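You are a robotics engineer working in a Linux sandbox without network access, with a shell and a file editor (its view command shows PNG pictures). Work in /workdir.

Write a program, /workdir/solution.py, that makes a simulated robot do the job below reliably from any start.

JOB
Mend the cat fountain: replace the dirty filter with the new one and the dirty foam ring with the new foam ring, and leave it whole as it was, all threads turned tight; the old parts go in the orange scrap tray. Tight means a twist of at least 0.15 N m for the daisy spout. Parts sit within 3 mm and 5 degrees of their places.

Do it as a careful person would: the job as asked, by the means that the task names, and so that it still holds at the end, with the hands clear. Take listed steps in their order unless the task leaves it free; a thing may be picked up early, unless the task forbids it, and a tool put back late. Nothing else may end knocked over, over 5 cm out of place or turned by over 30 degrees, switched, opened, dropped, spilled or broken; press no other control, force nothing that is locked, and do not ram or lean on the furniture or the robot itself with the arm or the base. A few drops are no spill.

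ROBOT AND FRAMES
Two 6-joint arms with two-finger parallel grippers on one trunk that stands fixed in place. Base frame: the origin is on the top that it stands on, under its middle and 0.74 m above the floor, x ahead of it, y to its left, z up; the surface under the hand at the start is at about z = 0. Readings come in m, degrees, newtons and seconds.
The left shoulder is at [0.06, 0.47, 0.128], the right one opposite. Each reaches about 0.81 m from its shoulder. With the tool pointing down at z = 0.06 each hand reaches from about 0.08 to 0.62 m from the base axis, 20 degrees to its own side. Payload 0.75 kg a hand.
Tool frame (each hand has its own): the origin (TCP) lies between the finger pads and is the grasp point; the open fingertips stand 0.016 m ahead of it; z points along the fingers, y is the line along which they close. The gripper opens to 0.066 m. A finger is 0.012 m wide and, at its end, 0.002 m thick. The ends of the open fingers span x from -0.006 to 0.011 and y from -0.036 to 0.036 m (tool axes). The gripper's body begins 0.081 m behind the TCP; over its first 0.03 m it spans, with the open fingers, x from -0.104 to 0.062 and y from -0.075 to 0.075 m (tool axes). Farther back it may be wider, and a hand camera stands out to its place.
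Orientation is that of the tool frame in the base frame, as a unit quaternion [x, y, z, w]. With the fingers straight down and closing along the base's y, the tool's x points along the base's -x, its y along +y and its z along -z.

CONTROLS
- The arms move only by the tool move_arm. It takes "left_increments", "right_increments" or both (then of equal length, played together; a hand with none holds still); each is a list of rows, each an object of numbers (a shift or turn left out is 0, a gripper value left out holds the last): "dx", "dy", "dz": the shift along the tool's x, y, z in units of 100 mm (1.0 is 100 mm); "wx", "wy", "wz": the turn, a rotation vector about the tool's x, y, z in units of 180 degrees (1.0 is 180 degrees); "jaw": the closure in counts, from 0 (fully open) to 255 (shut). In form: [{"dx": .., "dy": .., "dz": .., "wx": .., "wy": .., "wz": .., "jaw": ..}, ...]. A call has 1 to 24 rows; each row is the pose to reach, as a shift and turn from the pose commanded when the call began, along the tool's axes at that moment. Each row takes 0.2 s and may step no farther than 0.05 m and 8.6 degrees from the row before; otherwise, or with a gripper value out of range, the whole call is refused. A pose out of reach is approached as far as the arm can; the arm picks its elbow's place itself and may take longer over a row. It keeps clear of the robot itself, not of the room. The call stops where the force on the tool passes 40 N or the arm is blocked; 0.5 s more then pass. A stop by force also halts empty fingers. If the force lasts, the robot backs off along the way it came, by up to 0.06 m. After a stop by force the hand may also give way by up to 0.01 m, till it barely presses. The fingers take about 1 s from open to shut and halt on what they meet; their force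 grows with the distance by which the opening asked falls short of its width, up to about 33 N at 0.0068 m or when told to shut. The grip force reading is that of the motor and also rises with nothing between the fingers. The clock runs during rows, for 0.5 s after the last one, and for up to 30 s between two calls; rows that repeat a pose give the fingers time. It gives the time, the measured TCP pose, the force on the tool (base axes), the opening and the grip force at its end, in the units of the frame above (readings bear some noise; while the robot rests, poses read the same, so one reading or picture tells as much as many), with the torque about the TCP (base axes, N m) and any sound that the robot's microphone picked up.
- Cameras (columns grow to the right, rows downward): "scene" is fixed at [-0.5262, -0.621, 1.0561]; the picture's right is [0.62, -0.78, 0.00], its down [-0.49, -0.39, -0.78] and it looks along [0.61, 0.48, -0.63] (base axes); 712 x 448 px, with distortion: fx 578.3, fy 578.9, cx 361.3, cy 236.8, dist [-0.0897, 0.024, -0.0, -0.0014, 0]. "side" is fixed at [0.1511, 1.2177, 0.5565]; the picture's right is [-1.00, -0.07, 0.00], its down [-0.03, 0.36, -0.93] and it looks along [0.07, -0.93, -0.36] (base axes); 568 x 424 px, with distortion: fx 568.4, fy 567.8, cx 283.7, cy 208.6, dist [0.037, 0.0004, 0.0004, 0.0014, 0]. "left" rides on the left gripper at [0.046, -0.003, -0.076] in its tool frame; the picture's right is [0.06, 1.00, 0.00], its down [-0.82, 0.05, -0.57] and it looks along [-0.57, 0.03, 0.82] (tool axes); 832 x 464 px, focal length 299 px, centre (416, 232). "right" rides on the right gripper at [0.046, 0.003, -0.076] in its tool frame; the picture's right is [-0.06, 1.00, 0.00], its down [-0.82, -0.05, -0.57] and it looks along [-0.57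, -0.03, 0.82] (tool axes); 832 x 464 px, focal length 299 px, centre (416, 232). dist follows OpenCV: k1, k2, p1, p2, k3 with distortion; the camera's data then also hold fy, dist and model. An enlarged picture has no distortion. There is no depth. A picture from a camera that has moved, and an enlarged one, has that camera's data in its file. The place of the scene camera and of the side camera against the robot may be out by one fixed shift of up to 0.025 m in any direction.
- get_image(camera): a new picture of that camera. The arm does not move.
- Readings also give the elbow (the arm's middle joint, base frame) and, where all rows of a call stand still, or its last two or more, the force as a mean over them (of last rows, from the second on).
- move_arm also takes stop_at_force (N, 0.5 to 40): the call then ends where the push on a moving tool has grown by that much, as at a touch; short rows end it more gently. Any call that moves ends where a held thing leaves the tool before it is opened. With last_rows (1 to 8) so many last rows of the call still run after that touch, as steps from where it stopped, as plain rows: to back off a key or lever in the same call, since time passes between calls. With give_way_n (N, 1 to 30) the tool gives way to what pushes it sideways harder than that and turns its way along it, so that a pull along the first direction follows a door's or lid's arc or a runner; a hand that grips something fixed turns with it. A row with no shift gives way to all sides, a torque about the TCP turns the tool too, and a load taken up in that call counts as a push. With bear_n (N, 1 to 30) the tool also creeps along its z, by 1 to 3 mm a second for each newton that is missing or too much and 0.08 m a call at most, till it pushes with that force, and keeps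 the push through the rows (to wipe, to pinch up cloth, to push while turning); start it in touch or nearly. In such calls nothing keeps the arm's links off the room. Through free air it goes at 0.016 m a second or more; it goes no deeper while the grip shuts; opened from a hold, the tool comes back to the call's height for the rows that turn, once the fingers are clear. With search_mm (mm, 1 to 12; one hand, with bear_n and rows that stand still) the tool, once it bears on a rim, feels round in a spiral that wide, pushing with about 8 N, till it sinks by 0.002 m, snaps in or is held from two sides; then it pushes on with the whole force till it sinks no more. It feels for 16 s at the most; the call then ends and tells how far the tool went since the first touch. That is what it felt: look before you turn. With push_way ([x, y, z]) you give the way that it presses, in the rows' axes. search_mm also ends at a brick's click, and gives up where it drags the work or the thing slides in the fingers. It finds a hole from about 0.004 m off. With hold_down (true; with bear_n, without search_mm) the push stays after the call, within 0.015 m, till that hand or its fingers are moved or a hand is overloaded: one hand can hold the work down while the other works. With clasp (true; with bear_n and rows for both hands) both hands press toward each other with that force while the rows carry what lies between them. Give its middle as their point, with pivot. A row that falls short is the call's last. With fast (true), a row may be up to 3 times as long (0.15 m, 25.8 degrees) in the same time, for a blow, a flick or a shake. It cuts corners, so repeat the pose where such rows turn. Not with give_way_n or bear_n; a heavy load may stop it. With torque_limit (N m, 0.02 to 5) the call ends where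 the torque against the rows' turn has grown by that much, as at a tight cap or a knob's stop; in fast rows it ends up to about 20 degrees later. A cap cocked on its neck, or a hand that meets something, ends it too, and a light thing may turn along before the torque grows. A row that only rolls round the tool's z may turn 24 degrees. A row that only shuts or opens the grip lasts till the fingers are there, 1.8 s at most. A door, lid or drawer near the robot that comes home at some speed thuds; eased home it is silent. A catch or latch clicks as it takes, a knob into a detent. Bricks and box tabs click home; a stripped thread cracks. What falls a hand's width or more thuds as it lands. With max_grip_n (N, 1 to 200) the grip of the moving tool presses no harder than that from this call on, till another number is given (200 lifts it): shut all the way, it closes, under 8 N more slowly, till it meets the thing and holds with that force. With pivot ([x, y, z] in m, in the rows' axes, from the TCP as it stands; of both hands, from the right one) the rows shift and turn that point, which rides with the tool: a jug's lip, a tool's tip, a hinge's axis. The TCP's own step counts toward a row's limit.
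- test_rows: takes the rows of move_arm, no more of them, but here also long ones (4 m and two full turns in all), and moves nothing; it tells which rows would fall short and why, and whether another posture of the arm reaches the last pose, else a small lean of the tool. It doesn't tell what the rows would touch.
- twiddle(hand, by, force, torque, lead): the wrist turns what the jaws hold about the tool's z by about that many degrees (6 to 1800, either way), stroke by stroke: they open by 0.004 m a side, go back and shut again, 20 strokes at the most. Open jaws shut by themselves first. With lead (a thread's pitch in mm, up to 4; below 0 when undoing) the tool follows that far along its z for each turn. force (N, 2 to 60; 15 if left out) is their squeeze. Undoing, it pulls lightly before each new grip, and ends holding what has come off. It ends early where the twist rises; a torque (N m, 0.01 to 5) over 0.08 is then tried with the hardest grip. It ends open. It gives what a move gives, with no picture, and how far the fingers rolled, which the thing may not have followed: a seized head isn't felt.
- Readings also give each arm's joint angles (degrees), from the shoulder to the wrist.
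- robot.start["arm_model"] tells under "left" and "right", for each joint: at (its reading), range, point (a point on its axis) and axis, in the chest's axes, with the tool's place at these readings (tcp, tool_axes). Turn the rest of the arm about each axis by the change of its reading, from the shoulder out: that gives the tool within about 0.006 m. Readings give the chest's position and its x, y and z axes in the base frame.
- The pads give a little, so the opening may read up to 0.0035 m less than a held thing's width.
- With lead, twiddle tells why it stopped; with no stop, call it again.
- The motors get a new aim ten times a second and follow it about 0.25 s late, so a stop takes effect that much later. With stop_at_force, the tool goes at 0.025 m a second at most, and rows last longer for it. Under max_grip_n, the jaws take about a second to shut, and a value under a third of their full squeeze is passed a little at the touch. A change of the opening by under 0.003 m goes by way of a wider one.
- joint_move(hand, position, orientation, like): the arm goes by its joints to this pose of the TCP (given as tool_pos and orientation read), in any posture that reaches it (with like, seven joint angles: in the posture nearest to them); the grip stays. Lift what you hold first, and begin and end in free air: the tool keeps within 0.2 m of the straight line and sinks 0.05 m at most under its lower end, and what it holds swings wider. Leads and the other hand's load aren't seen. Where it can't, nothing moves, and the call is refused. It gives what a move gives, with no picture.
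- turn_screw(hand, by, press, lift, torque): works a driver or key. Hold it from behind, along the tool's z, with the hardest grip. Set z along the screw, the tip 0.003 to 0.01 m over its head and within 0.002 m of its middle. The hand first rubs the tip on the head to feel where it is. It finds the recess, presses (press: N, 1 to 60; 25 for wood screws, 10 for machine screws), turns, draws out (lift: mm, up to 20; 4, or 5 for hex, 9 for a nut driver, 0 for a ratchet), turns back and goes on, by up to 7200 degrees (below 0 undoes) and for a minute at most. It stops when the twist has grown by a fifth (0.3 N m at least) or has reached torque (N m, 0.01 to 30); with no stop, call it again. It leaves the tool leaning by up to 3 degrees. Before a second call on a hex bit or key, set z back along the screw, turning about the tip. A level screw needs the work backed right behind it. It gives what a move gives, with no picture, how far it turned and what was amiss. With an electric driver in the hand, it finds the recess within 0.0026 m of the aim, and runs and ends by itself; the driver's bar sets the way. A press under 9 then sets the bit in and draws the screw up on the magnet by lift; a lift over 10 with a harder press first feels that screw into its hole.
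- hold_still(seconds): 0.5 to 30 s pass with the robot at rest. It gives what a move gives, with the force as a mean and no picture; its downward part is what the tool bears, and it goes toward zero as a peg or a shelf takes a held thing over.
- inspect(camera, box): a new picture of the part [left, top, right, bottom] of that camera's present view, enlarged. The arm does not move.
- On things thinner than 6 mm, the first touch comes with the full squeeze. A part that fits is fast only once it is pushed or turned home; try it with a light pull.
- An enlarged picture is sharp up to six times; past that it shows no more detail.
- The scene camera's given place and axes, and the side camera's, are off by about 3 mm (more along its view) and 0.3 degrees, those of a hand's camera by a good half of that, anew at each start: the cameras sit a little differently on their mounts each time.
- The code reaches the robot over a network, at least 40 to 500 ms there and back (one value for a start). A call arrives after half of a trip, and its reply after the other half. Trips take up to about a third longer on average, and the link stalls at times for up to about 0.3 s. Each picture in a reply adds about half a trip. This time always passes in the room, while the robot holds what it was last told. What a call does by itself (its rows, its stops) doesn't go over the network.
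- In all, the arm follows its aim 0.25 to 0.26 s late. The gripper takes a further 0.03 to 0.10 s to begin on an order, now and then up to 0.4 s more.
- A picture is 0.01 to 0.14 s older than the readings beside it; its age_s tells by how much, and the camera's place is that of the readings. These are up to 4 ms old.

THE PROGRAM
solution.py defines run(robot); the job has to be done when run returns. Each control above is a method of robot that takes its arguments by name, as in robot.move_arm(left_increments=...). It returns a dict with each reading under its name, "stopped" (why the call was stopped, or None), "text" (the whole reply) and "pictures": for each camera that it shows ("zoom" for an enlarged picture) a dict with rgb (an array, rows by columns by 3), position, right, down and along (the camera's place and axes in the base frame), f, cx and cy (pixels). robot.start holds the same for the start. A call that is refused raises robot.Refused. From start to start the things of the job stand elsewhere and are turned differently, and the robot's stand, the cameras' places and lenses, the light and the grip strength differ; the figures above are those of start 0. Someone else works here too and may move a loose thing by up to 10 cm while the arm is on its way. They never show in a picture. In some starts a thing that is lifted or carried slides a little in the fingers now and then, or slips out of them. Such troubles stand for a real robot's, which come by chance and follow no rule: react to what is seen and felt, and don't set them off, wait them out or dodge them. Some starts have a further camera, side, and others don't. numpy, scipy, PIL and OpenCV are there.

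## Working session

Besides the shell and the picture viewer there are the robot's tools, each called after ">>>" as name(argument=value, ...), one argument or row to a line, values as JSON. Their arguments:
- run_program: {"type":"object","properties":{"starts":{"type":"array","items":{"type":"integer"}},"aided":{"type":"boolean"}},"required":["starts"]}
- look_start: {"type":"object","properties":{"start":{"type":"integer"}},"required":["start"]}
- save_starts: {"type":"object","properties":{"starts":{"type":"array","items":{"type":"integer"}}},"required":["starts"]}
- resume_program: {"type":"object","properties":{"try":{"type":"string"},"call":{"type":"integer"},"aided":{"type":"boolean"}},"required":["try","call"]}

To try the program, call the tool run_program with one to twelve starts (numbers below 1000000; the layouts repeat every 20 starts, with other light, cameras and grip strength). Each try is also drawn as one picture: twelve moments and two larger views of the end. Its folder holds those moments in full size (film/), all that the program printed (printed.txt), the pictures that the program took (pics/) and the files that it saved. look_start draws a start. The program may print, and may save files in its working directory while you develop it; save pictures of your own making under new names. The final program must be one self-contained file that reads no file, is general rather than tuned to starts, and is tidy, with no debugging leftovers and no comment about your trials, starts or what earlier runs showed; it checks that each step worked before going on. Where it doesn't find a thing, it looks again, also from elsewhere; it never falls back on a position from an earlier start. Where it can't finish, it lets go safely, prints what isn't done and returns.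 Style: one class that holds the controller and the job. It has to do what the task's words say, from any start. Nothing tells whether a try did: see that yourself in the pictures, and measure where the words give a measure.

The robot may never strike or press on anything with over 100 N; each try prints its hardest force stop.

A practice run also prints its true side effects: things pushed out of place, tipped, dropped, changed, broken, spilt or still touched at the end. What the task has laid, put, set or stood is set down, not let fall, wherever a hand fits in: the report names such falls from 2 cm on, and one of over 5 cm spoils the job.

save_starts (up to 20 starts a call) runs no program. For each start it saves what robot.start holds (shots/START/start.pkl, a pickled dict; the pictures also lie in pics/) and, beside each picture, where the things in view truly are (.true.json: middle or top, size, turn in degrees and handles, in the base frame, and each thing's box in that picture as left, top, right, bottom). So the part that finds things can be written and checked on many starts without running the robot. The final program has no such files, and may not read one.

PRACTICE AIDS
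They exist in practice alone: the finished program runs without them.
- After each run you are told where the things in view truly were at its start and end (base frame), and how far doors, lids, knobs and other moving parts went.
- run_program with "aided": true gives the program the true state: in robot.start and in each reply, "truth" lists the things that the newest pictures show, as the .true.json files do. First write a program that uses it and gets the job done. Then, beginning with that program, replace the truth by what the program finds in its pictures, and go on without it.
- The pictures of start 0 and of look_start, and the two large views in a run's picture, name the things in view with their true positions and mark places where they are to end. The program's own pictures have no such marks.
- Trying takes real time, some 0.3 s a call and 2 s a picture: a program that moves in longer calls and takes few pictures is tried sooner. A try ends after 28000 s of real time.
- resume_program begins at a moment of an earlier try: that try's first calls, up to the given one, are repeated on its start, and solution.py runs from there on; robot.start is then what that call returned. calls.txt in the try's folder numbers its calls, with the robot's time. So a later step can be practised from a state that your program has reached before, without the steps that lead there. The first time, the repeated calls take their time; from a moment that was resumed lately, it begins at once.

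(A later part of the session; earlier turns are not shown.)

```bash
cd /workdir/dev; ls; wc -l k_*.py; cat mkfinal.sh; cat mkx.sh; cat k_head.py
```

```text
__pycache__
a1.py
a2.py
a3.py
a4.py
a5.py
a6.py
a7.py
a8.py
an.py
b1.py
b2.py
b3.py
c1.py
c2.py
c3.py
c4.py
c5.py
c6.py
c7.py
c8.py
c9.py
cal.pkl
ck.pkl
core.py
d1.py
d2.py
dbg.py
e1.py
e2.py
held_cases.pkl
k_cal.py
k_cal_v1.py
k_cal_v2.py
k_end.py
k_head.py
k_job.py
k_kin.py
k_kin_old.py
k_kin_v2.py
k_map.py
k_see.py
lg.sh
lib0.py
m1.py
mk.sh
mkfinal.sh
mkx.sh
off.py
ov.sh
prof.py
resume.txt
sheet.py
spout_cases.pkl
sub.py
t1.py
t10.py
t11.py
t2.py
t3.py
t5.py
t6.py
t7.py
t8.py
t9.py
v1.py
vl.py
x.py
x1.py
x10.py
x11.py
x12.py
x13.py
x14.py
x2.py
x3.py
x4.py
x5.py
x6.py
x7.py
x8.py
x9.py
xlib.py
xw.py
   214 k_cal.py
   178 k_cal_v1.py
   210 k_cal_v2.py
     4 k_end.py
    84 k_head.py
   468 k_job.py
   273 k_kin.py
   205 k_kin_old.py
   202 k_kin_v2.py
   270 k_map.py
   234 k_see.py
  2342 total
#!/bin/bash
cd /workdir/dev; cat k_head.py k_kin.py k_cal.py k_see.py k_map.py k_job.py k_end.py > ../solution.py
#!/bin/bash
# build an experiment: core parts + debugging wrapper + script
cd /workdir/dev
cat k_head.py k_kin.py k_cal.py $(ls k_see.py k_map.py k_job.py 2>/dev/null) > core.py
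{ cat core.py; echo; echo "import sys; sys.path.insert(0,'/workdir/dev'); import dbg; from dbg import log; Dbg=dbg.make(FountainJob)"; cat $1; } > ../solution.py
"""Mend the cat fountain: change its filter and foam ring and close it up again."""
from types import SimpleNamespace

import cv2
import numpy as np
from scipy.ndimage import distance_transform_edt, map_coordinates
from scipy.optimize import least_squares
from scipy.spatial.transform import Rotation

HANDS = ("left", "right")
JOINTS = [0, 1, 3, 4, 5, 6]
UP = np.array([0.0, 0.0, 1.0])
DEG = np.pi / 180

# Half the play that friction leaves in each joint, from the shoulder out.
PLAY = np.array([0.14, 0.85, 0.4, 0.13, 0.3, 0.15]) * DEG
# The fingers' widest opening, their tips' and their pads' lead on the tool's origin, and the push that tells of a touch.
OPEN, TIP, PAD, TOUCH = 0.066, 0.016, 0.01, 5.0

# The ring of dashes on the dish, and the views of it that calibrate an arm: side, back, height, pitch, roll.
DASH_STEP, DASH_R, DASH_Z, DASH_AREA = 15 * DEG, 0.0803, 0.0098, 58e-6
CALIBRATION_VIEWS = [(0, 0.09, 0.24, 0, 0), (-35, 0.11, 0.21, -8, 8), (-70, 0.05, 0.2, 5, -8), (-20, 0.02, 0.2, 14, 0),
                     (10, 0.16, 0.19, -14, -8), (35, 0.1, 0.25, 0, 8), (70, 0.06, 0.19, 0, 8), (40, 0.02, 0.21, 14, -8),
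                     (0, 0.07, 0.18, 0, 0)]

THREAD_START, THREAD_LEAD, WRIST_END, TWIST = 0.092, 0.003, 165 * DEG, 0.25
TRIES = 4
TRAY_HALF, TRAY_RIM, TRAY_FLOOR = np.array([0.085, 0.06]), 0.025, 0.004
# The map of the room round the robot: its lowest corner, its cell and its count of cells.
MAP_CORNER, MAP_CELL, MAP_SHAPE = np.array([-0.15, -0.8, 0.0]), np.array([0.01, 0.01, 0.02]), (91, 161, 17)

BOWL, DISH, CAGE, SPOUT = "bowl", "drinking dish", "cage", "daisy spout"
OLD_FILTER, OLD_FOAM, NEW_FILTER, NEW_FOAM = "dirty filter", "dirty foam ring", "new filter", "new foam ring"
RINGS = (OLD_FILTER, OLD_FOAM, NEW_FILTER, NEW_FOAM)

# The parts are round. In mm from a part's foot: its profile (radius, height; anticlockwise), the circles on it that
# show as edges from all sides (the fine ones from close by), and the ring (two radii, height) where its colour is read.
FILTER = dict(profile=[(8.6, 0), (26.9, 0), (28, 1.1), (28, 12.9), (26.9, 14), (8.6, 14), (7.8, 13.2), (7.8, 0.8)],
              marks=[(7.8, 13.2)], face=(11, 25, 14), entry=0.094, seat=0.048, grip=0.019, width=0.056, force=15)
FOAM = dict(profile=[(8.6, 0), (24.2, 0), (26, 1.8), (26, 16.2), (24.2, 18), (8.6, 18), (7.8, 17.2), (7.8, 0.8)],
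            marks=[(7.8, 17.2), (24.2, 18)], fine=[(24.2, 18)], face=(11, 22, 18), entry=0.094, seat=0.030, grip=0.021,
            width=0.052, force=15)
PARTS = {
    BOWL: dict(profile=[(0, 0), (85, 0), (93, 10), (95, 30), (95, 68), (94.3, 69.8), (93, 71.4), (91.3, 71.4), (90.5, 69.6),
                        (88, 16), (80, 8), (31, 8), (31, 30), (7, 30), (7, 80), (6, 80), (6, 92.7), (4.7, 94), (0, 94)],
               marks=[], face=(91.5, 93, 71.4), zone=(80, 99, 60), colour=None),
    DISH: dict(profile=[(10.5, 0), (88, 0), (96.3, 8), (96.3, 18), (92, 18), (88, 10), (19, 10), (19, 40), (10.5, 40)],
               marks=[], face=(30, 70, 10), entry=0.094, seat=0.064, grip=0.038, width=0.038, force=33, colour=(0, 0)),
    CAGE: dict(profile=[(29.5, 0), (32, 0), (32, 28), (31.2, 29.2), (14, 30), (14, 42.8), (13, 44), (8.4, 44), (7.6, 43.2),
                        (7.6, 27.5)],
               marks=[(7.6, 43.2), (31.2, 29.2)], face=(18, 29, 29.5), entry=0.094, seat=0.035, grip=0.049, width=0.028, force=25,
               colour=(-0.05, 0.06)),
    SPOUT: dict(profile=[(6, 0), (9, 0), (9, 40), (28, 46.7), (28, 54), (11, 52), (11.2, 54), (9.7, 56.6), (3, 58.6), (3, 30), (6, 30)],
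                marks=[(3, 58.6), (11, 52)], face=(4.5, 9, 57.5), zone=(0, 12, 53), entry=0.104, seat=0.082, grip=0.054, width=0.053,
                force=20, colour=(0.2, -1.3)),
    OLD_FILTER: dict(FILTER, colour=(0.0, -0.2)),
    NEW_FILTER: dict(FILTER, colour=(0, 0)),
    OLD_FOAM: dict(FOAM, colour=(0.14, -0.35)),
    NEW_FOAM: dict(FOAM, colour=(-0.8, 0.43)),
}

# A finger's sections in tool axes: z, least x, greatest x, thickness.
FINGER = np.array([(0.016, -0.004, 0.009, 0.002), (0.0, -0.009, 0.013, 0.008), (-0.025, -0.017, 0.02, 0.017),
                   (-0.05, -0.027, 0.028, 0.027), (-0.075, -0.027, 0.028, 0.04)])
# Rail, camera and bracket as boxes in tool axes.
HAND_BOXES = [((-0.025, -0.076, -0.11), (0.025, 0.076, -0.076)), ((0.02, -0.022, -0.11), (0.063, 0.022, -0.068)),
              ((-0.105, -0.04, -0.15), (-0.02, 0.04, -0.1))]


class Trouble(Exception):
    """A step did not work."""


class FountainJob:
    def __init__(self, robot):
        self.robot = robot
        self.state = robot.start
        self.arms = {hand: self.new_arm(hand) for hand in HANDS}
        self.parts = {name: self.new_part(**facts) for name, facts in PARTS.items()}
        self.poses = {}
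        self.stack = [OLD_FOAM, OLD_FILTER, CAGE, DISH, SPOUT]
        self.main = self.tray = self.room = None
        self.spots = {}
```

```bash
cd /workdir/dev; cat k_kin.py
```

```text
    # ---------------------------------------------------------------- kinematics

    @staticmethod
    def turn(vector):
        return cv2.Rodrigues(np.asarray(vector, float))[0]

    @staticmethod
    def turn_of(matrix):
        return Rotation.from_matrix(matrix).as_rotvec()

    @staticmethod
    def heading(angle):
        return np.array([np.cos(angle), np.sin(angle)])

    @staticmethod
    def angle_of(vector):
        return np.arctan2(vector[1], vector[0])

    @staticmethod
    def wrap(angle):
        return (angle + np.pi) % (2 * np.pi) - np.pi

    def downward(self, yaw, pitch=0.0, roll=0.0):
        """Tool axes with the fingers down and the camera facing yaw; pitch > 0 makes it look more steeply down."""
        return self.turn(UP * yaw) @ np.diag([-1.0, 1.0, -1.0]) @ self.turn([0, pitch, 0]) @ self.turn([roll, 0, 0])

    @staticmethod
    def compose(pose, inner):
        return pose[0] + pose[1] @ inner[0], pose[1] @ inner[1]

    @staticmethod
    def inverse(pose):
        return -pose[1].T @ pose[0], pose[1].T

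    def aligned(self, axes, direction):
        """These axes, leaned the shortest way so that their z points along direction."""
        hinge = np.cross(axes[:, 2], direction)
        sine = np.linalg.norm(hinge)
        return self.turn(hinge * np.arctan2(sine, axes[:, 2] @ direction) / max(sine, 1e-9)) @ axes

    @staticmethod
    def lean_of(pose):
        return np.arccos(min(1.0, abs(pose[1][2, 2])))

    def new_arm(self, hand):
        model, picture = self.state["arm_model"][hand], self.state["pictures"][hand]
        chest = np.array(self.state["chest position"])
        at, axes = np.array(model["at"])[JOINTS] * DEG, np.array(model["axis"])[JOINTS]
        tcp, points = np.array(model["tcp"]) + chest, np.array(model["point"])[JOINTS] + chest
        tool = Rotation.from_matrix(np.array(model["tool_axes"]).T).as_matrix()
        points[5], axes[5] = tcp, tool[:, 2] * np.sign(axes[5] @ tool[:, 2])
        return SimpleNamespace(
            at=at, limits=np.array(model["range"])[JOINTS] * DEG, axes=axes / np.linalg.norm(axes, axis=1)[:, None],
            points=points, shoulder=points[1, :2], tcp=tcp, tool=tool, clockwise=np.sign(axes[5] @ tool[:, 2]),
            mount=(tool.T @ (picture["position"] - tcp), self.picture_axes(picture) @ tool),
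            offsets=np.zeros(6), mount_error=np.zeros(6), balance=np.ones(3, np.float32),
            command=at, bias=np.zeros(6), play=PLAY, drags=[7.0] * 3, holds=None, in_hand=None, parked=False)

    def chain(self, hand, q):
        """Tool place and axes, and each joint's axis and a point on it, at joint angles q."""
        arm = self.arms[hand]
        rotation, shift = np.eye(3), np.zeros(3)
        axes, points = np.empty((6, 3)), np.empty((6, 3))
        for i in range(6):
            axes[i], points[i] = rotation @ arm.axes[i], rotation @ arm.points[i] + shift
            rotation = rotation @ self.turn(arm.axes[i] * (q[i] - arm.at[i]))
            shift = points[i] - rotation @ arm.points[i]
        return rotation @ arm.tcp + shift, rotation @ arm.tool, axes, points

    def solve(self, hand, place, tool, q=None):
        """Joint angles that give this tool pose, or None."""
        arm = self.arms[hand]
        if q is None:
            q = np.array([self.angle_of(place[:2] - arm.shoulder) * arm.axes[0, 2], 0, 90 * DEG, 0, 90 * DEG, 0])
            _, have, axes, _ = self.chain(hand, q)
            q[5] = np.arctan2(np.cross(have[:, 1], tool[:, 1]) @ axes[5], have[:, 1] @ tool[:, 1])
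        for _ in range(30):
            at, have, axes, points = self.chain(hand, q)
            miss = np.r_[place - at, cv2.Rodrigues(tool @ have.T)[0].ravel()]
            if np.abs(miss).max() < 2e-5:
                return q
            jacobian = np.vstack([np.cross(axes, at - points).T, axes.T])
            step = np.linalg.solve(jacobian.T @ jacobian + 1e-7 * np.eye(6), jacobian.T @ miss)
            q = q + step * min(1.0, 0.5 / np.abs(step).max())
        return None

    def joints_for(self, hand, place, tool, near=None, spare=2 * DEG):
        """Motor angles that truly put the tool there, or None where it is out of reach."""
        arm = self.arms[hand]
        q = self.solve(hand, np.asarray(place, float), tool, None if near is None else near + arm.offsets)
        if q is None:
            return None
        q = q - arm.offsets
        inside = (q > arm.limits[:, 0] + spare).all() and (q < arm.limits[:, 1] - spare).all()
        return q if inside and q[2] > 10 * DEG + spare and abs(q[3]) < 80 * DEG else None

    def joints(self, hand):
        """Motor angles now; the pose reading gives them more finely than their own readings."""
        rough = np.array(self.state[hand + "_joint angles"])[JOINTS] * DEG
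        tool = Rotation.from_quat(self.state[hand + "_orientation"]).as_matrix()
        fine = self.solve(hand, np.array(self.state[hand + "_tool_pos"]), tool, rough)
        return fine if fine is not None and np.abs(fine - rough).max() < DEG else rough

    def pose(self, hand):
        """Where the tool truly is."""
        return self.chain(hand, self.joints(hand) + self.arms[hand].offsets)[:2]

    def yaw(self, hand):
        return self.angle_of(self.pose(hand)[1][:, 1]) - np.pi / 2

    def wrist(self, hand):
        """The wrist's angle, clockwise from above; 0 is the middle of its range."""
        return self.joints(hand)[5] * self.arms[hand].clockwise

    def bearing(self, hand, place):
        return self.angle_of(np.asarray(place)[:2] - self.arms[hand].shoulder)

    def by_nearness(self, place):
        return sorted(HANDS, key=lambda hand: np.linalg.norm(place[:2] - self.arms[hand].shoulder))

    def gap(self, hand):
        return self.state[hand + "_finger_gap"]

    # ---------------------------------------------------------------- motion

    def call(self, control, **arguments):
        try:
            reply = getattr(self.robot, control)(**arguments)
        except self.robot.Refused as refusal:
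            raise Trouble(f"the robot refused a call ({refusal})") from None
        if "left_tool_pos" in reply:
            self.state = reply
        return reply

    def send(self, hand, commands, **options):
        """Play these motor commands as rows. Gives the reason for a stop, if any."""
        arm = self.arms[hand]
        steps, last = [], arm.command
        for command in commands:
            (a, a_axes), (b, b_axes) = self.chain(hand, last)[:2], self.chain(hand, command)[:2]
            turn = self.turn_of(a_axes.T @ b_axes)
            rolls_only = np.linalg.norm(b - a) < 1e-5 and np.linalg.norm(turn[:2]) < 1e-4
            count = 1 + int(max(np.linalg.norm(b - a) / 0.047, np.linalg.norm(turn) / ((23 if rolls_only else 8.2) * DEG)))
            steps += list(np.linspace(last, command, count + 1)[1:])
            last = command
        while steps:
            count = int(np.argmax(np.abs(np.array(steps[:24]) - arm.command)[:, [0, 5]].sum(1) > 170 * DEG)) or len(steps[:24])
            place, tool = self.chain(hand, arm.command)[:2]
            rows = []
            for command in steps[:count]:
                to, axes = self.chain(hand, command)[:2]
                values = np.r_[tool.T @ (to - place) * 10, self.turn_of(tool.T @ axes) / np.pi].round(7)
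                rows.append(dict(zip(("dx", "dy", "dz", "wx", "wy", "wz"), values.tolist())))
            stopped = self.call("move_arm", **{hand + "_increments": rows}, **options)["stopped"]
            if stopped:
                arm.command = self.joints(hand)
                return stopped
            arm.command, steps = steps[count - 1], steps[count:]
        return None

    def drive(self, hand, path, fade=0):
        """Drive the motors along a path, each led by its play. With fade they end in a dying sway,
        which leaves them at rest in the middle of the play."""
        arm = self.arms[hand]
        ways = np.clip(np.diff([self.joints(hand), *path], axis=0) / (0.02 * DEG), -1, 1)
        sways = np.r_[np.linspace(2.4, 0.6, fade) * (-1.0) ** np.arange(fade), 0] if fade else []
        stopped = self.send(hand, [q + arm.bias + way * arm.play for q, way in zip(path, ways)]
                            + [path[-1] + arm.bias + sway * PLAY for sway in sways])
        if stopped:
            raise Trouble(f"the {hand} hand met something ({stopped})")

    def goal(self, hand, place, tool):
        q = self.joints_for(hand, place, tool, spare=0)
        if q is None:
            raise Trouble(f"a pose is out of the {hand} arm's reach")
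        return q

    @staticmethod
    def shares(steps, eased=True):
        """How far along a path each of its rows lies."""
        count = int(np.ceil(max(steps, 1)))
        pace = np.r_[0.4, np.ones(count - 1), 0.45, 0.15] if eased and count > 2 else np.ones(count)
        return np.cumsum(pace) / pace.sum()

    def line(self, hand, place, tool, step, eased=True):
        """Motor angles along a straight line to the pose; where that leaves the arm's reach, those of a sweep."""
        q, (start, start_tool) = self.joints(hand), self.pose(hand)
        spin = (self.goal(hand, place, tool)[5] - q[5]) * self.arms[hand].clockwise
        rest = self.turn_of((start_tool @ self.turn(UP * spin)).T @ tool)
        angle, path = abs(spin + rest[2]) + np.linalg.norm(rest[:2]), []
        for s in self.shares(max(np.linalg.norm(place - start) / step, angle / (6.5 * DEG)), eased):
            q = self.joints_for(hand, start + s * (place - start), start_tool @ self.turn(UP * spin * s) @ self.turn(rest * s), q, -DEG)
            if q is None:
                return self.sweep(hand, place, tool, step)
            path.append(q)
        return path

    def sweep(self, hand, place, tool, step):
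        """Motor angles to the pose with all joints turning evenly, and the tool rising or sinking evenly where it can."""
        arm, q, goal, start = self.arms[hand], self.joints(hand), self.goal(hand, place, tool), self.pose(hand)[0]
        poses = [self.chain(hand, way + arm.offsets)[:2] for way in np.linspace(q, goal, 9)]
        length, angle = np.sum([(np.linalg.norm(b[0] - a[0]), np.linalg.norm(self.turn_of(a[1].T @ b[1])))
                                for a, b in zip(poses, poses[1:])], 0)
        path = []
        for s in self.shares(max(length / step, angle / (6.5 * DEG))):
            even = q + s * (goal - q)
            at, axes = self.chain(hand, even + arm.offsets)[:2]
            level = self.joints_for(hand, np.r_[at[:2], start[2] + s * (place[2] - start[2])], axes, even, 0)
            path.append(even if level is None else level)
        return path

    def move(self, hand, place, tool, step=0.03):
        self.drive(hand, self.line(hand, place, tool, step))

    def swing(self, hand, place, tool, step=0.04):
        self.drive(hand, self.sweep(hand, place, tool, step))

    def settle(self, hand, place, tool, within=0.0008, path=None):
        """Go to a pose in free air and trim the motors' sag until the readings agree with it."""
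        arm = self.arms[hand]
        path = path or self.line(hand, place, tool, 0.02)
        for _ in range(4):
            self.drive(hand, path, fade=6)
            miss, path = path[-1] - self.joints(hand), path[-1:]
            arm.bias = arm.bias + 0.8 * miss
            if np.linalg.norm((place - self.pose(hand)[0]) * [1, 1, 0.3]) < within and np.abs(miss).max() < 0.7 * DEG:
                break

    def glide(self, hand, place, tool, stride=0.015, pace=0.004):
        """Go straight up or down in strides, each corrected by what the last one missed.
        Gives False where the push on its way down outgrows the joints' own drag."""
        arm = self.arms[hand]
        path = self.line(hand, place, tool, min(pace, stride), eased=False)
        down, trims = place[2] < self.pose(hand)[0][2], [(arm.bias, arm.play)] * 2
        for part in np.array_split(path, int(np.ceil(len(path) * min(pace / stride, 1)))) + [path[-1:]] * 2:
            way, height = np.clip((part[-1] - self.joints(hand)) / (0.1 * DEG), -1, 1), self.pose(hand)[0][2]
            if (height - place[2]) * (1 if down else -1) < 0.0012:
                break
            self.drive(hand, part)
            miss, push = part[-1] - self.joints(hand), self.state[hand + "_ft_force"][2]
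            lag = self.pose(hand)[0][2] - self.chain(hand, part[-1] + arm.offsets)[0][2]
            if down and push > np.percentile(arm.drags[-25:], 75) + TOUCH and lag > 0.001:
                arm.bias, arm.play = trims[-2]
                self.bear(hand)
                return False
            if height - self.pose(hand)[0][2] > 0.7 * stride:
                arm.drags.append(push)
            trims.append((arm.bias, arm.play))
            arm.play = np.clip(arm.play + 0.4 * miss * way, 0.5 * PLAY, 1.6 * PLAY)
            arm.bias = arm.bias + 0.4 * miss
        return True

    def sinking(self, hand):
        """The motors' turn for each metre that the tool goes straight down."""
        place, _, axes, points = self.chain(hand, self.joints(hand) + self.arms[hand].offsets)
        return np.linalg.solve(np.vstack([np.cross(axes, place - points).T, axes.T]), np.r_[-UP, 0, 0, 0])

    def bear(self, hand, depth=0.0):
        """Let the arm rest where it is, or make it bear down as if to go this much deeper."""
        arm, sinking = self.arms[hand], self.sinking(hand)
        push = sinking * depth + arm.play * np.clip(sinking, -1, 1) * (depth > 0)
        self.send(hand, [np.r_[(self.joints(hand) + arm.bias + push)[:5], arm.command[5]]])

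    def roll(self, hand, angle, lead=0.0, step=20 * DEG, **options):
        """Turn the wrist, clockwise from above, sinking by lead for each full turn. Gives the reason for a stop, if any."""
        arm = self.arms[hand]
        turn = (np.eye(6)[5] * arm.clockwise + self.sinking(hand) * lead / (2 * np.pi)) * angle
        return self.send(hand, np.linspace(arm.command, arm.command + turn, int(np.ceil(abs(angle) / step)) + 1)[1:], **options)

    def set_fingers(self, hand, opening, force=200):
        jaw = int(round(255 * np.clip(1 - opening / OPEN, 0, 1)))
        self.call("move_arm", **{hand + "_increments": [{"jaw": jaw}] * 2}, max_grip_n=force)
```

```bash
cd /workdir/dev; cat k_cal.py
```

```text
    # ---------------------------------------------------------------- cameras

    @staticmethod
    def picture_axes(picture):
        return Rotation.from_matrix(np.array([picture["right"], picture["down"], picture["along"]])).as_matrix()

    def camera_pose(self, hand, q, offsets, mount_error):
        place, tool = self.chain(hand, q + offsets)[:2]
        seat, axes = self.arms[hand].mount
        return place + tool @ (seat + mount_error[:3]), axes @ self.turn(mount_error[3:]) @ tool.T

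    def snapshot(self, hand):
        """A picture from the hand's camera, with the camera's true pose."""
        picture = self.call("get_image", camera=hand)["pictures"][hand]
        seat, axes = self.arms[hand].mount
        tool = self.picture_axes(picture).T @ axes
        q = self.solve(hand, picture["position"] - tool @ seat, tool, self.joints(hand))
        return self.place_view(SimpleNamespace(
            hand=hand, q=self.joints(hand) if q is None else q, rgb=picture["rgb"], f=picture["f"],
            centre=np.array([picture["cx"], picture["cy"]]) - 0.5, gap=self.gap(hand)))

    def look(self, hand):
        """A view from the hand at rest, ready to be measured in."""
        arm = self.arms[hand]
        self.call("hold_still", seconds=0.5)
        view = self.prepare(self.snapshot(hand))
        if arm.holds:
            self.poses[arm.holds] = self.compose((view.tcp, view.tool), arm.in_hand)
        return view

    def place_view(self, view):
        arm = self.arms[view.hand]
        view.place, view.axes = self.camera_pose(view.hand, view.q, arm.offsets, arm.mount_error)
        view.tcp, view.tool = self.chain(view.hand, view.q + arm.offsets)[:2]
        return view

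    @staticmethod
    def project(view, points):
        local = (points - view.place) @ view.axes.T
        return local[..., :2] / np.maximum(local[..., 2:], 1e-3) * view.f + view.centre

    @staticmethod
    def on_level(view, pixels, z):
        """Where the rays through these pixels meet the level z (far away for those that never do)."""
        pixels = np.asarray(pixels, float)
        rays = np.concatenate([(pixels - view.centre) / view.f, np.ones(pixels.shape[:-1] + (1,))], -1) @ view.axes
        return view.place + rays * (z - view.place[2]) / np.minimum(rays[..., 2:], -1e-3)

    # ---------------------------------------------------------------- calibration on the dish's ring of dashes

    @staticmethod
    def dark_spots(rgb):
        """Middles and areas of the small dark spots that lie wholly on white."""
        grey = cv2.cvtColor(rgb, cv2.COLOR_RGB2GRAY).astype(np.float32)
        ground = cv2.morphologyEx(grey, cv2.MORPH_CLOSE, np.ones((29, 29)))
        count, labels, stats, _ = cv2.connectedComponentsWithStats(((grey < 0.6 * ground) & (ground > 90)).astype(np.uint8))
        darkest = rgb.min(2)
        spots = []
        for i in range(1, count):
            x, y, w, h, area = stats[i]
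            if not 5 < area < 1200 or min(x, y) < 4 or x + w + 4 > grey.shape[1] or y + h + 4 > grey.shape[0]:
                continue
            box = np.s_[y - 4:y + h + 4, x - 4:x + w + 4]
            near, mid, far = (cv2.dilate((labels[box] == i).astype(np.uint8), np.ones((n, n))) > 0 for n in (3, 4, 6))
            white = np.median(grey[box][far & ~near])
            weight = np.clip(white - grey[box], 0, None) * near
            if np.percentile(darkest[box][far & ~mid], 5) < 0.62 * white or not weight.any():
                continue
            rows, columns = np.mgrid[box]
            spots.append([(weight * columns).sum() / weight.sum(), (weight * rows).sum() / weight.sum(), area])
        return np.array(spots).reshape(-1, 3)

    def dash_points(self, foot, angles):
        return foot + np.c_[DASH_R * self.heading(angles).T, np.full(len(angles), DASH_Z)]

    def find_dashes(self, view, foot):
        """The dish in a view, by its dashes, if it is about level with this foot; it is sought there first. Else None."""
        spots, level = self.dark_spots(view.rgb), foot[2]
        points, right, down = (self.on_level(view, spots[:, :2] + step, level + DASH_Z) for step in ((0, 0), (1, 0), (0, 1)))
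        sizes = spots[:, 2] * np.abs(np.cross(right - points, down - points)[:, 2]) / DASH_AREA
        likely = (np.linalg.norm(points - view.place, axis=1) < 0.75) & (sizes > 0.35) & (sizes < 1.8)
        pixels, points, sizes = spots[likely, :2], points[likely, :2], sizes[likely]
        on_ring = np.abs(np.linalg.norm(points - foot[:2], axis=1) - DASH_R) < 0.011
        matches = [self.match_dashes(view, pixels, on_ring & (np.abs(sizes - 1) < leeway), foot, 5) for leeway in (0.3, 0.15, 0.8)]
        if len(points) >= 9 and max(len(match.pixels) if match else 0 for match in matches) < max(9, 0.8 * on_ring.sum()):
            centres = (points[:, None] + DASH_R * self.heading(np.arange(48) * np.pi / 24).T).reshape(-1, 2)
            radii = np.linalg.norm(points - centres[:, None], axis=2)
            votes = np.maximum(0, 1 - np.abs(radii - DASH_R) / 0.012).sum(1) - 0.5 * (radii < DASH_R - 0.025).sum(1)
            for _ in range(4):
                best = votes.argmax()
                matches.append(self.match_dashes(view, pixels, np.abs(radii[best] - DASH_R) < 0.02, np.r_[centres[best], level], 9))
                if matches[-1]:
                    break
                votes[np.linalg.norm(centres - centres[best], axis=1) < 0.01] = -np.inf
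        return max(filter(None, matches), key=lambda match: len(match.pixels), default=None)

    def match_dashes(self, view, spots, chosen, foot, fewest):
        """Number the chosen spots by freeing the camera's pose until they lie evenly on the ring; then take in the rest."""
        pixels, tolerance = spots[chosen], 0.35 + 0.03 / (view.place[2] - foot[2])
        if len(pixels) < fewest:
            return None

        def shifted(x):
            return SimpleNamespace(place=view.place + x[:3], axes=view.axes @ self.turn([x[3], x[4], 0]), f=view.f, centre=view.centre)

        def spokes(x):
            return (self.on_level(shifted(x), pixels, foot[2] + DASH_Z) - foot)[:, :2]

        def misses(x, angles):
            return self.project(shifted(x), self.dash_points(foot, x[5] + angles)) - pixels

        x = least_squares(lambda y: np.r_[(np.linalg.norm(spokes(y), axis=1) - DASH_R) / 0.0005, y[2] / 0.01, y[3:] / (4 * DEG)],
                          np.zeros(5), loss="soft_l1", x_scale=0.01, max_nfev=30).x
        x = np.r_[x, np.angle(np.exp(2j * np.pi * self.angle_of(spokes(x).T) / DASH_STEP).sum()) / (2 * np.pi) * DASH_STEP]
        for stage in range(4):
            angles = np.round((self.angle_of(spokes(x).T) - x[5]) / DASH_STEP) * DASH_STEP
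            if stage > 1:
                if np.mean(np.abs(misses(x, angles)).max(1) < tolerance) < 0.6:
                    return None
                pixels = spots
                angles = np.round((self.angle_of(spokes(x).T) - x[5]) / DASH_STEP) * DASH_STEP
                near = np.abs(misses(x, angles)).max(1) < 5 * tolerance
                pixels, angles = spots[near], angles[near]
            x = least_squares(lambda y: np.r_[misses(y, angles).ravel(), y[3:5]], x, loss="cauchy", f_scale=0.5, x_scale=0.01,
                              max_nfev=20).x
        good = np.abs(misses(x, angles)).max(1) < tolerance
        if good.sum() < fewest or abs(x[2]) > 0.05 or np.abs(x[3:5]).max() > 12 * DEG:
            return None
        axes = view.axes.T @ shifted(x).axes
        middle = self.on_level(view, self.project(shifted(x), foot + UP * DASH_Z), foot[2] + DASH_Z)[:2]
        return SimpleNamespace(view=view, pixels=pixels[good], angles=x[5] + angles[good], middle=middle,
                               pose=(view.place + axes @ (foot - shifted(x).place), axes))

    def fit_arm(self, hand, sightings):
        """Set the joint offsets and the camera mount that explain all sightings.
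        Gives the misfit and the dish's place and turn as this arm sees them."""
        arm, seat = self.arms[hand], self.parts[DISH].seat
        spread = np.r_[np.full(6, 2.5 * DEG), np.full(3, 0.002), np.full(3, 0.25 * DEG)]
        phase = sightings[0].angles[0]
        spokes = [seen.angles - seen.angles[0] + np.round((seen.angles[0] - phase) / DASH_STEP) * DASH_STEP for seen in sightings]

        def misfit(x):
            out = [x[:12] / spread]
            for seen, angles in zip(sightings, spokes):
                place, axes = self.camera_pose(hand, seen.view.q, x[:6], x[6:12])
                view = SimpleNamespace(place=place, axes=axes, f=seen.view.f, centre=seen.view.centre)
                error = self.project(view, self.dash_points(np.r_[x[12:14], seat], x[14] + angles)) - seen.pixels
                out += [(error - error.mean(0)).ravel() / 0.15, error.mean(0) / 0.25]
            return np.concatenate(out)

        fit = least_squares(misfit, np.r_[arm.offsets, arm.mount_error, sightings[-1].middle, phase], x_scale=0.01, method="lm")
        arm.offsets, arm.mount_error = fit.x[:6], fit.x[6:12]
        return np.sqrt(np.mean(fit.fun ** 2)), fit.x[12:]

    def viewpoint(self, hand, target, side, back, z, pitch=0.0, roll=0.0):
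        """A tool pose, back from target and turned by side from the arm's own line; None if it is not safe to take."""
        yaw = self.bearing(hand, target) + side
        place, tool = np.r_[target[:2] - back * self.heading(yaw), z], self.downward(yaw, pitch, roll)
        if np.linalg.norm(place[:2]) < 0.19 or np.linalg.norm(place[:2] - self.arms[hand].shoulder) < 0.15 or place[0] < 0.02:
            return None
        return None if self.joints_for(hand, place, tool, spare=5 * DEG) is None else (place, tool)

    def calibrate(self, hand, centre, views):
        """Look at the dish from many sides and fit the arm's errors to what is seen.
        Gives the dish's place and turn, or None."""
        sightings, misfit, dish = [], np.inf, None
        for side, back, z, pitch, roll in CALIBRATION_VIEWS:
            poses = (self.viewpoint(hand, centre, way * side * share * DEG, back + more, z - 0.02 * (share < 1 and z > 0.2),
                                    (pitch * share - 120 * max(more - 0.06, 0)) * DEG, roll * DEG)
                     for way in (1, -1) for more in np.arange(0, 0.28, 0.03) for share in (1, 0.7, 0.45) if share > 0.9 - 6 * more)
            pose = next(filter(None, poses), None)
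            if pose is None:
                continue
            self.swing(hand, *pose, step=0.03)
            self.call("hold_still", seconds=0.5)
            views.append(self.snapshot(hand))
            seen = self.find_dashes(views[-1], np.r_[centre, self.parts[DISH].seat])
            if seen and len(seen.pixels) > 8:
                sightings.append(seen)
                misfit, dish = self.fit_arm(hand, sightings)
                centre = dish[:2]
        if len(sightings) < 4 or misfit > 2.5:
            self.arms[hand].offsets, self.arms[hand].mount_error = np.zeros(6), np.zeros(6)
            return None
        self.balance_on_dish(hand, sightings)
        return dish

    def balance_on_dish(self, hand, sightings):
        """Take the camera's colour cast from the white dish."""
        colours = []
        for seen in sightings:
            dashes = seen.pixels
            colours.append(self.sample(seen.view.rgb.astype(np.float32), dashes + 0.18 * (dashes.mean(0) - dashes)))
        colours = np.vstack(colours)
        white = np.median(colours[colours.sum(1) <= np.median(colours.sum(1))], 0)
        self.arms[hand].balance = (white[1] / white).astype(np.float32)

    def reconcile(self, dishes):
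        """Neither arm can see its own first joint's error. Turn both until they agree on the dish; gives its place."""
        def seen(hand, turn):
            shoulder = self.arms[hand].shoulder
            return np.r_[shoulder + self.turn(UP * turn)[:2, :2] @ (dishes[hand][:2] - shoulder), dishes[hand][2] + turn]

        def misfit(turns):
            apart = seen("left", turns[0]) - seen("right", turns[1])
            apart[2] = (apart[2] + DASH_STEP / 2) % DASH_STEP - DASH_STEP / 2
            return np.r_[apart / [0.001, 0.001, 0.2 * DEG], turns / (1.5 * DEG)]

        fit = least_squares(misfit, np.zeros(2))
        turns = fit.x if fit.cost < 60 else np.zeros(2)
        for hand, turn in zip(HANDS, turns):
            self.arms[hand].offsets[0] += turn * self.arms[hand].axes[0, 2]
        return np.mean([seen(hand, turn)[:2] for hand, turn in zip(HANDS, turns)], 0)
```

```bash
cd /workdir/dev; cat k_see.py
```

```text
    # ---------------------------------------------------------------- finding round parts by their edges

    def new_part(self, profile, marks, face, fine=(), zone=(0, 99, -1), **facts):
        corners = np.array(profile, float)
        solid = cv2.fillPoly(np.zeros((400, 480), np.uint8), [np.round((corners + [0, 50]) * 2).astype(np.int32)], 1)
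        depth, away = (cv2.distanceTransform(mask, cv2.DIST_L2, 5) for mask in (solid, 1 - solid))
        sides = np.roll(corners, -1, 0) - corners
        normals = sides[:, ::-1] * [1, -1]
        edges = [(corner, normals[i - 1], normals[i]) for i, corner in enumerate(corners)
                 if zone[0] < corner[0] < zone[1] and corner[1] > zone[2] and tuple(corner) not in marks
                 and sides[i - 1] @ normals[i] > 0]
        edges += [(np.array(mark), UP[1:], -UP[1:]) for mark in marks]
        points, faces, ranges = [], [], []
        for (radius, height), *beside in edges:
            count = int(np.clip(2.5 * radius, 20, 120))
            outward = self.heading(np.arange(count) * 2 * np.pi / count).T
            points.append(np.c_[radius * outward, np.full(count, height)] / 1000)
            faces.append([np.c_[r * outward, np.full(count, z)] for r, z in beside])
            ranges += [0.14 if (radius, height) in fine else np.inf] * count
        patch = [np.r_[r * self.heading(a), face[2]] / 1000 for r in np.linspace(face[0], face[1], 3) for a in np.arange(19) / 3]
        return SimpleNamespace(field=(away - depth) / 2000, points=np.vstack(points), faces=np.hstack(faces),
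                               ranges=np.array(ranges), patch=np.array(patch), face=np.array(face) / 1000,
                               radius=corners[:, 0].max() / 1000, height=corners[:, 1].max() / 1000, **facts)

    def distance(self, name, pose, points):
        """How far points are from a part's surface; below zero inside it."""
        local = (points - pose[0]) @ pose[1]
        field = self.parts[name].field
        row, column = (local[..., 2] + 0.05) * 2000 + 0.5, np.hypot(local[..., 0], local[..., 1]) * 2000 + 0.5
        return field[np.clip(row, 0, field.shape[0] - 1).astype(int), np.minimum(column, field.shape[1] - 1).astype(int)]

    def finger_points(self, gap, side):
        return np.array([(x, side * (gap / 2 + y), z) for z, *xs, thick in FINGER for x in xs for y in (0, thick)])

    def prepare(self, view):
        """The view with a white-balanced image, its edges and a mask of what the fingers leave in sight."""
        view = SimpleNamespace(**vars(view))
        view.image = view.rgb.astype(np.float32) * self.arms[view.hand].balance
        view.soft = cv2.GaussianBlur(np.sqrt(view.image + 10), (0, 0), 0.7)
        slope = cv2.Sobel(view.soft, -1, 1, 0, scale=0.25) + 1j * cv2.Sobel(view.soft, -1, 0, 1, scale=0.25)
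        grain = (slope ** 2).sum(2)
        grain /= np.abs(grain) + 0.25
        hidden = np.zeros(view.rgb.shape[:2], np.uint8)
        for side in (-1, 1):
            pixels = self.project(view, view.tcp + self.finger_points(view.gap, side) @ view.tool.T)
            cv2.fillConvexPoly(hidden, cv2.convexHull(np.clip(pixels, -4000, 4000).astype(np.int32)), 1)
        hidden[[0, -1]] = hidden[:, [0, -1]] = 1
        view.clear = (1 - cv2.dilate(hidden, np.ones((9, 9)))).astype(np.float32)
        view.grain = cv2.GaussianBlur(np.dstack([grain.real, grain.imag]) * view.clear[..., None], (0, 0), 1.0)
        return view

    @staticmethod
    def sample(image, pixels):
        flat = np.asarray(pixels, np.float32).reshape(len(pixels), -1, 2)
        values = cv2.remap(image, flat[..., 0], flat[..., 1], cv2.INTER_LINEAR)
        return values.reshape(pixels.shape[:-1] + image.shape[2:])

    def in_sight(self, view, points, solids):
        """Which points are hidden neither by the fingers nor by these (name, pose) solids."""
        seen = self.sample(view.clear, self.project(view, points)) > 0.5
        rays = view.place - points
        along = points[:, None] + (rays / np.linalg.norm(rays, axis=1)[:, None])[:, None] * np.arange(0.002, 0.11, 0.0025)[:, None]
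        for name, pose in solids:
            seen &= self.distance(name, pose, along).min(1) > -0.0006
        return seen

    def contour(self, view, name, pose, others):
        """The points of a part that show as edges in a view, in the part's own axes."""
        part, (place, axes) = self.parts[name], pose
        facing = (part.faces * ((view.place - place) @ axes - part.points)).sum(2) > 0
        points = part.points[(facing[0] != facing[1]) & (part.ranges > np.linalg.norm(view.place - place))]
        return points[self.in_sight(view, place + points @ axes.T, [(name, pose), *others])] if len(points) else points

    def drawn(self, view, pose, points):
        """The pixels of contour points, and the contour's normals there."""
        pixels, ahead = (self.project(view, pose[0] + (points + k * np.cross(UP, points)) @ pose[1].T) for k in (0, 0.01))
        return pixels, (ahead - pixels)[:, ::-1] * [1, -1] / np.linalg.norm(ahead - pixels, axis=1)[:, None]

    def snap(self, view, name, pose, reach, others):
        """Shift a pose sideways, by up to reach, to where most edges run along its contour. Gives their share and the pose."""
        points = self.contour(view, name, pose, others)
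        if len(points) < 20:
            return 0.0, pose
        pixels, normals = self.drawn(view, pose, points)
        middle = pose[0] + pose[1][:, 2] * self.parts[name].face[2]
        span = int(min(reach * view.f / np.linalg.norm(middle - view.place), 60)) + 1
        grain = cv2.copyMakeBorder(view.grain, *[span] * 4, cv2.BORDER_CONSTANT)
        votes = sum(grain[row:row + 2 * span + 1, column:column + 2 * span + 1] @ np.float32([x * x - y * y, 2 * x * y])
                    for (column, row), (x, y) in zip(np.round(pixels).astype(int), normals)) / len(points)
        shift = np.array(np.unravel_index(votes.argmax(), votes.shape))[::-1] - span
        return votes.max(), (pose[0] + self.on_level(view, self.project(view, middle) + shift, middle[2]) - middle, pose[1])

    def edge_offsets(self, view, pixels, normals, window):
        """For each pixel, how far along its normal the likeliest edge lies, and how strong that is."""
        steps = np.arange(-np.ceil(2.5 * window) - 1, np.ceil(2.5 * window) + 1.5, 0.5)
        across = normals[:, ::-1] * [1, -1]
        strips = np.stack([self.sample(view.soft, pixels[:, None] + k * across[:, None] + steps[:, None] * normals[:, None])
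                           for k in (-1.5, 0, 1.5)])
        line = strips.mean(0)
        strength = np.linalg.norm(line[:, 2:] - line[:, :-2], axis=2)
        askew = np.linalg.norm(strips[2] - strips[0], axis=2)[:, 1:-1] / 3
        before, here, after = strength[:, :-2], strength[:, 1:-1], strength[:, 2:]
        offsets = steps[2:-2] + 0.25 * (after - before) / np.maximum(2 * here - before - after, 1e-6)
        quality = np.where((here >= before) & (here > after), np.maximum(here - 1.5 * askew[:, 1:-1], 0), 0)
        best = (np.sqrt(quality) * np.exp(-0.5 * (steps[2:-2] / window) ** 2)).argmax(1)
        rows = np.arange(len(pixels))
        return np.clip(offsets[rows, best], steps[0], steps[-1]), quality[rows, best]

    def fit_part(self, views, name, pose, spread, others=(), windows=(4, 3, 2, 1.5, 1.2)):
        """Lay a part's contour on the edges in the views. spread: how far its middle may be from the given pose along
        the base's axes, and how far its axis may lean. Gives the pose, the share of the contour found and its length."""
        part, middle = self.parts[name], UP * self.parts[name].face[2]
        spread = np.r_[spread[:3], spread[3], spread[3]]
        x, support, count = np.zeros(5), 0.0, 0

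        def posed(x):
            axes = pose[1] @ self.turn([x[3], x[4], 0])
            return pose[0] + x[:3] + (pose[1] - axes) @ middle, axes

        def pixels_at(x, view, points):
            place, axes = posed(x)
            return self.project(view, place + points @ axes.T)

        for window in windows:
            rows, offsets, strengths = [], [], []
            for view in views:
                points = self.contour(view, name, posed(x), others)
                if not len(points):
                    continue
                pixels, normals = self.drawn(view, posed(x), points)
                offset, strength = self.edge_offsets(view, pixels, normals, window)
                rows.append(np.stack([((pixels_at(x + d, view, points) - pixels) * normals).sum(1) / 1e-5
                                      for d in np.eye(5) * 1e-5], 1))
                offsets.append(offset)
                strengths.append(strength)
            if sum(map(len, rows)) < 12:
                return SimpleNamespace(pose=pose, support=0.0, count=0)
            rows, offsets, strengths = np.vstack(rows), np.concatenate(offsets), np.concatenate(strengths)
            step = np.zeros(5)
            for _ in range(5):
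                weights = strengths / (strengths + 0.4) / (1 + ((offsets - rows @ step) / (0.5 * window)) ** 2) / 2
                step = np.linalg.solve(rows.T @ (rows * weights[:, None]) + np.diag(spread ** -2.0),
                                       rows.T @ (weights * offsets) - x / spread ** 2)
            x = x + step
            support = np.mean(np.exp(-0.5 * (offsets - rows @ step) ** 2) * np.minimum(strengths / 0.3, 1))
            count = len(rows)
        return SimpleNamespace(pose=posed(x), support=support, count=count)

    @staticmethod
    def chroma(colours):
        """Red and blue against green, as logarithms: the same in light and shade."""
        logs = np.log(colours + 12)
        return logs[..., [0, 2]] - logs[..., 1:2]

    def likeness(self, name, colours):
        """From 0 to 1, how much colours look like a part's."""
        own = np.array(self.parts[name].colour)
        miss = self.chroma(colours) - own
        size = np.linalg.norm(own)
        along = miss @ own / max(size, 1e-6)
        return np.exp(-0.5 * (((miss ** 2).sum(-1) - along ** 2) / (0.06 + 0.13 * size) ** 2 + (along / (0.06 + 0.3 * size)) ** 2))

    def likeness_at(self, view, name, pose, others):
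        """How much the face of a part, if it lay at this pose, has that part's colour."""
        if self.parts[name].colour is None:
            return 1.0
        points = pose[0] + self.parts[name].patch @ pose[1].T
        points = points[self.in_sight(view, points, [(name, pose), *others])]
        return self.likeness(name, np.median(self.sample(view.image, self.project(view, points)), 0)) if len(points) > 5 else 0.0

    def solids(self, *leave_out):
        return [(name, pose) for name, pose in self.poses.items() if name not in leave_out]

    def best_fit(self, views, name, guesses, reach):
        """The best proof of a part in the views near any of the (pose, spread) guesses, or None."""
        others = self.solids(name)
        snapped = [(*self.snap(views[-1], name, pose, reach, others), spread) for pose, spread in guesses]
        fits = []
        for _, pose, spread in sorted(snapped, key=lambda s: -s[0])[:5]:
            for _ in range(2 * (name == BOWL)):
                pose = self.snap(views[-1], name, pose, 0.006, others)[1]
            fit = self.fit_part(views, name, pose, spread, others)
            fit.likeness = max(self.likeness_at(view, name, fit.pose, others) for view in views)
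            if fit.support > 0.5 and fit.count >= 25 and fit.likeness > 0.15:
                fits.append(fit)
        return max(fits, key=lambda fit: fit.support, default=None)

    def flatten(self, view, image, centre, reach, z, cell):
        """An image laid on the level z round centre, and the points of its cells."""
        steps = np.arange(-reach, reach + cell / 2, cell)
        points = np.stack(np.broadcast_arrays(centre[0] + steps[:, None], centre[1] + steps, z), -1)
        return self.sample(image, self.project(view, points)), points

    def colour_spots(self, view, name, centre, reach, count=4):
        """Pixels of the patches round centre that have a part's colour and about its size."""
        part, cell = self.parts[name], 0.002
        colours, points = self.flatten(view, view.image, centre, reach + 0.05, part.face[2], cell)
        clear = self.sample(view.clear, self.project(view, points))
        alike = (self.likeness(name, colours) * clear * np.minimum(colours.max(2) / 50, 1)).astype(np.float32)
        size = part.face[1] / cell
        votes = cv2.GaussianBlur(alike, (0, 0), 0.5 * size) - 1.2 * cv2.GaussianBlur(alike, (0, 0), 1.5 * size)
        peaks = (votes == cv2.dilate(votes, np.ones((11, 11)))) & (votes > 0.04)
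        peaks &= np.linalg.norm(points[..., :2] - centre[:2], axis=2) < reach
        return self.project(view, points[peaks][np.argsort(-votes[peaks])[:count]])

    def ways_to_lie(self, view, name, pixel, flat):
        """The (pose, spread) guesses for a part whose face shows at this pixel."""
        face, guesses = UP * self.parts[name].face[2], []
        for foot in (0.0, 0.004, 0.011, 0.02, 0.03, 0.04, 0.05, 0.062):
            middle = self.on_level(view, pixel, foot + face[2])
            outward = (middle - self.poses[BOWL][0]) * [1, 1, 0]
            if foot < 0.005 and np.linalg.norm(outward) > 0.08:
                guesses.append(((middle - face, np.eye(3)), [0.005, 0.005, 0.001, DEG]))
            if not flat and (0.03 if foot > 0.01 else 0.07) < np.linalg.norm(outward) < 0.115:
                for lean in (-15 * DEG, 0, 15 * DEG):
                    axes = self.turn(np.cross(UP, outward) * lean / np.linalg.norm(outward))
                    guesses.append(((middle - axes @ face, axes), [0.005, 0.005, 0.006, 8 * DEG]))
        return guesses

    def has_room(self, name, pose):
        """Whether a part could lie so, without being inside another."""
        part = self.parts[name]
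        points = pose[0] + np.vstack([part.patch - UP * depth for depth in (0.003, 0.008)]) @ pose[1].T
        return (np.linalg.norm((pose[0] - self.poses[BOWL][0])[:2]) > part.radius
                and all(np.mean(self.distance(other, place, points) < 0.001) < (0.4 if other == BOWL else 0.12)
                        for other, place in self.solids(name)))

    def spot_part(self, views, name, centre, reach, flat=False):
        """Find a loose part in the views, within reach of centre."""
        fits = [self.best_fit(views, name, self.ways_to_lie(views[-1], name, pixel, flat), 0.016)
                for pixel in self.colour_spots(views[-1], name, centre, reach)]
        fits = [fit for fit in fits if fit and fit.support > 0.65 and fit.count >= 40 and self.has_room(name, fit.pose)]
        return max(fits, key=lambda fit: fit.support * fit.likeness ** 0.2, default=None)
```

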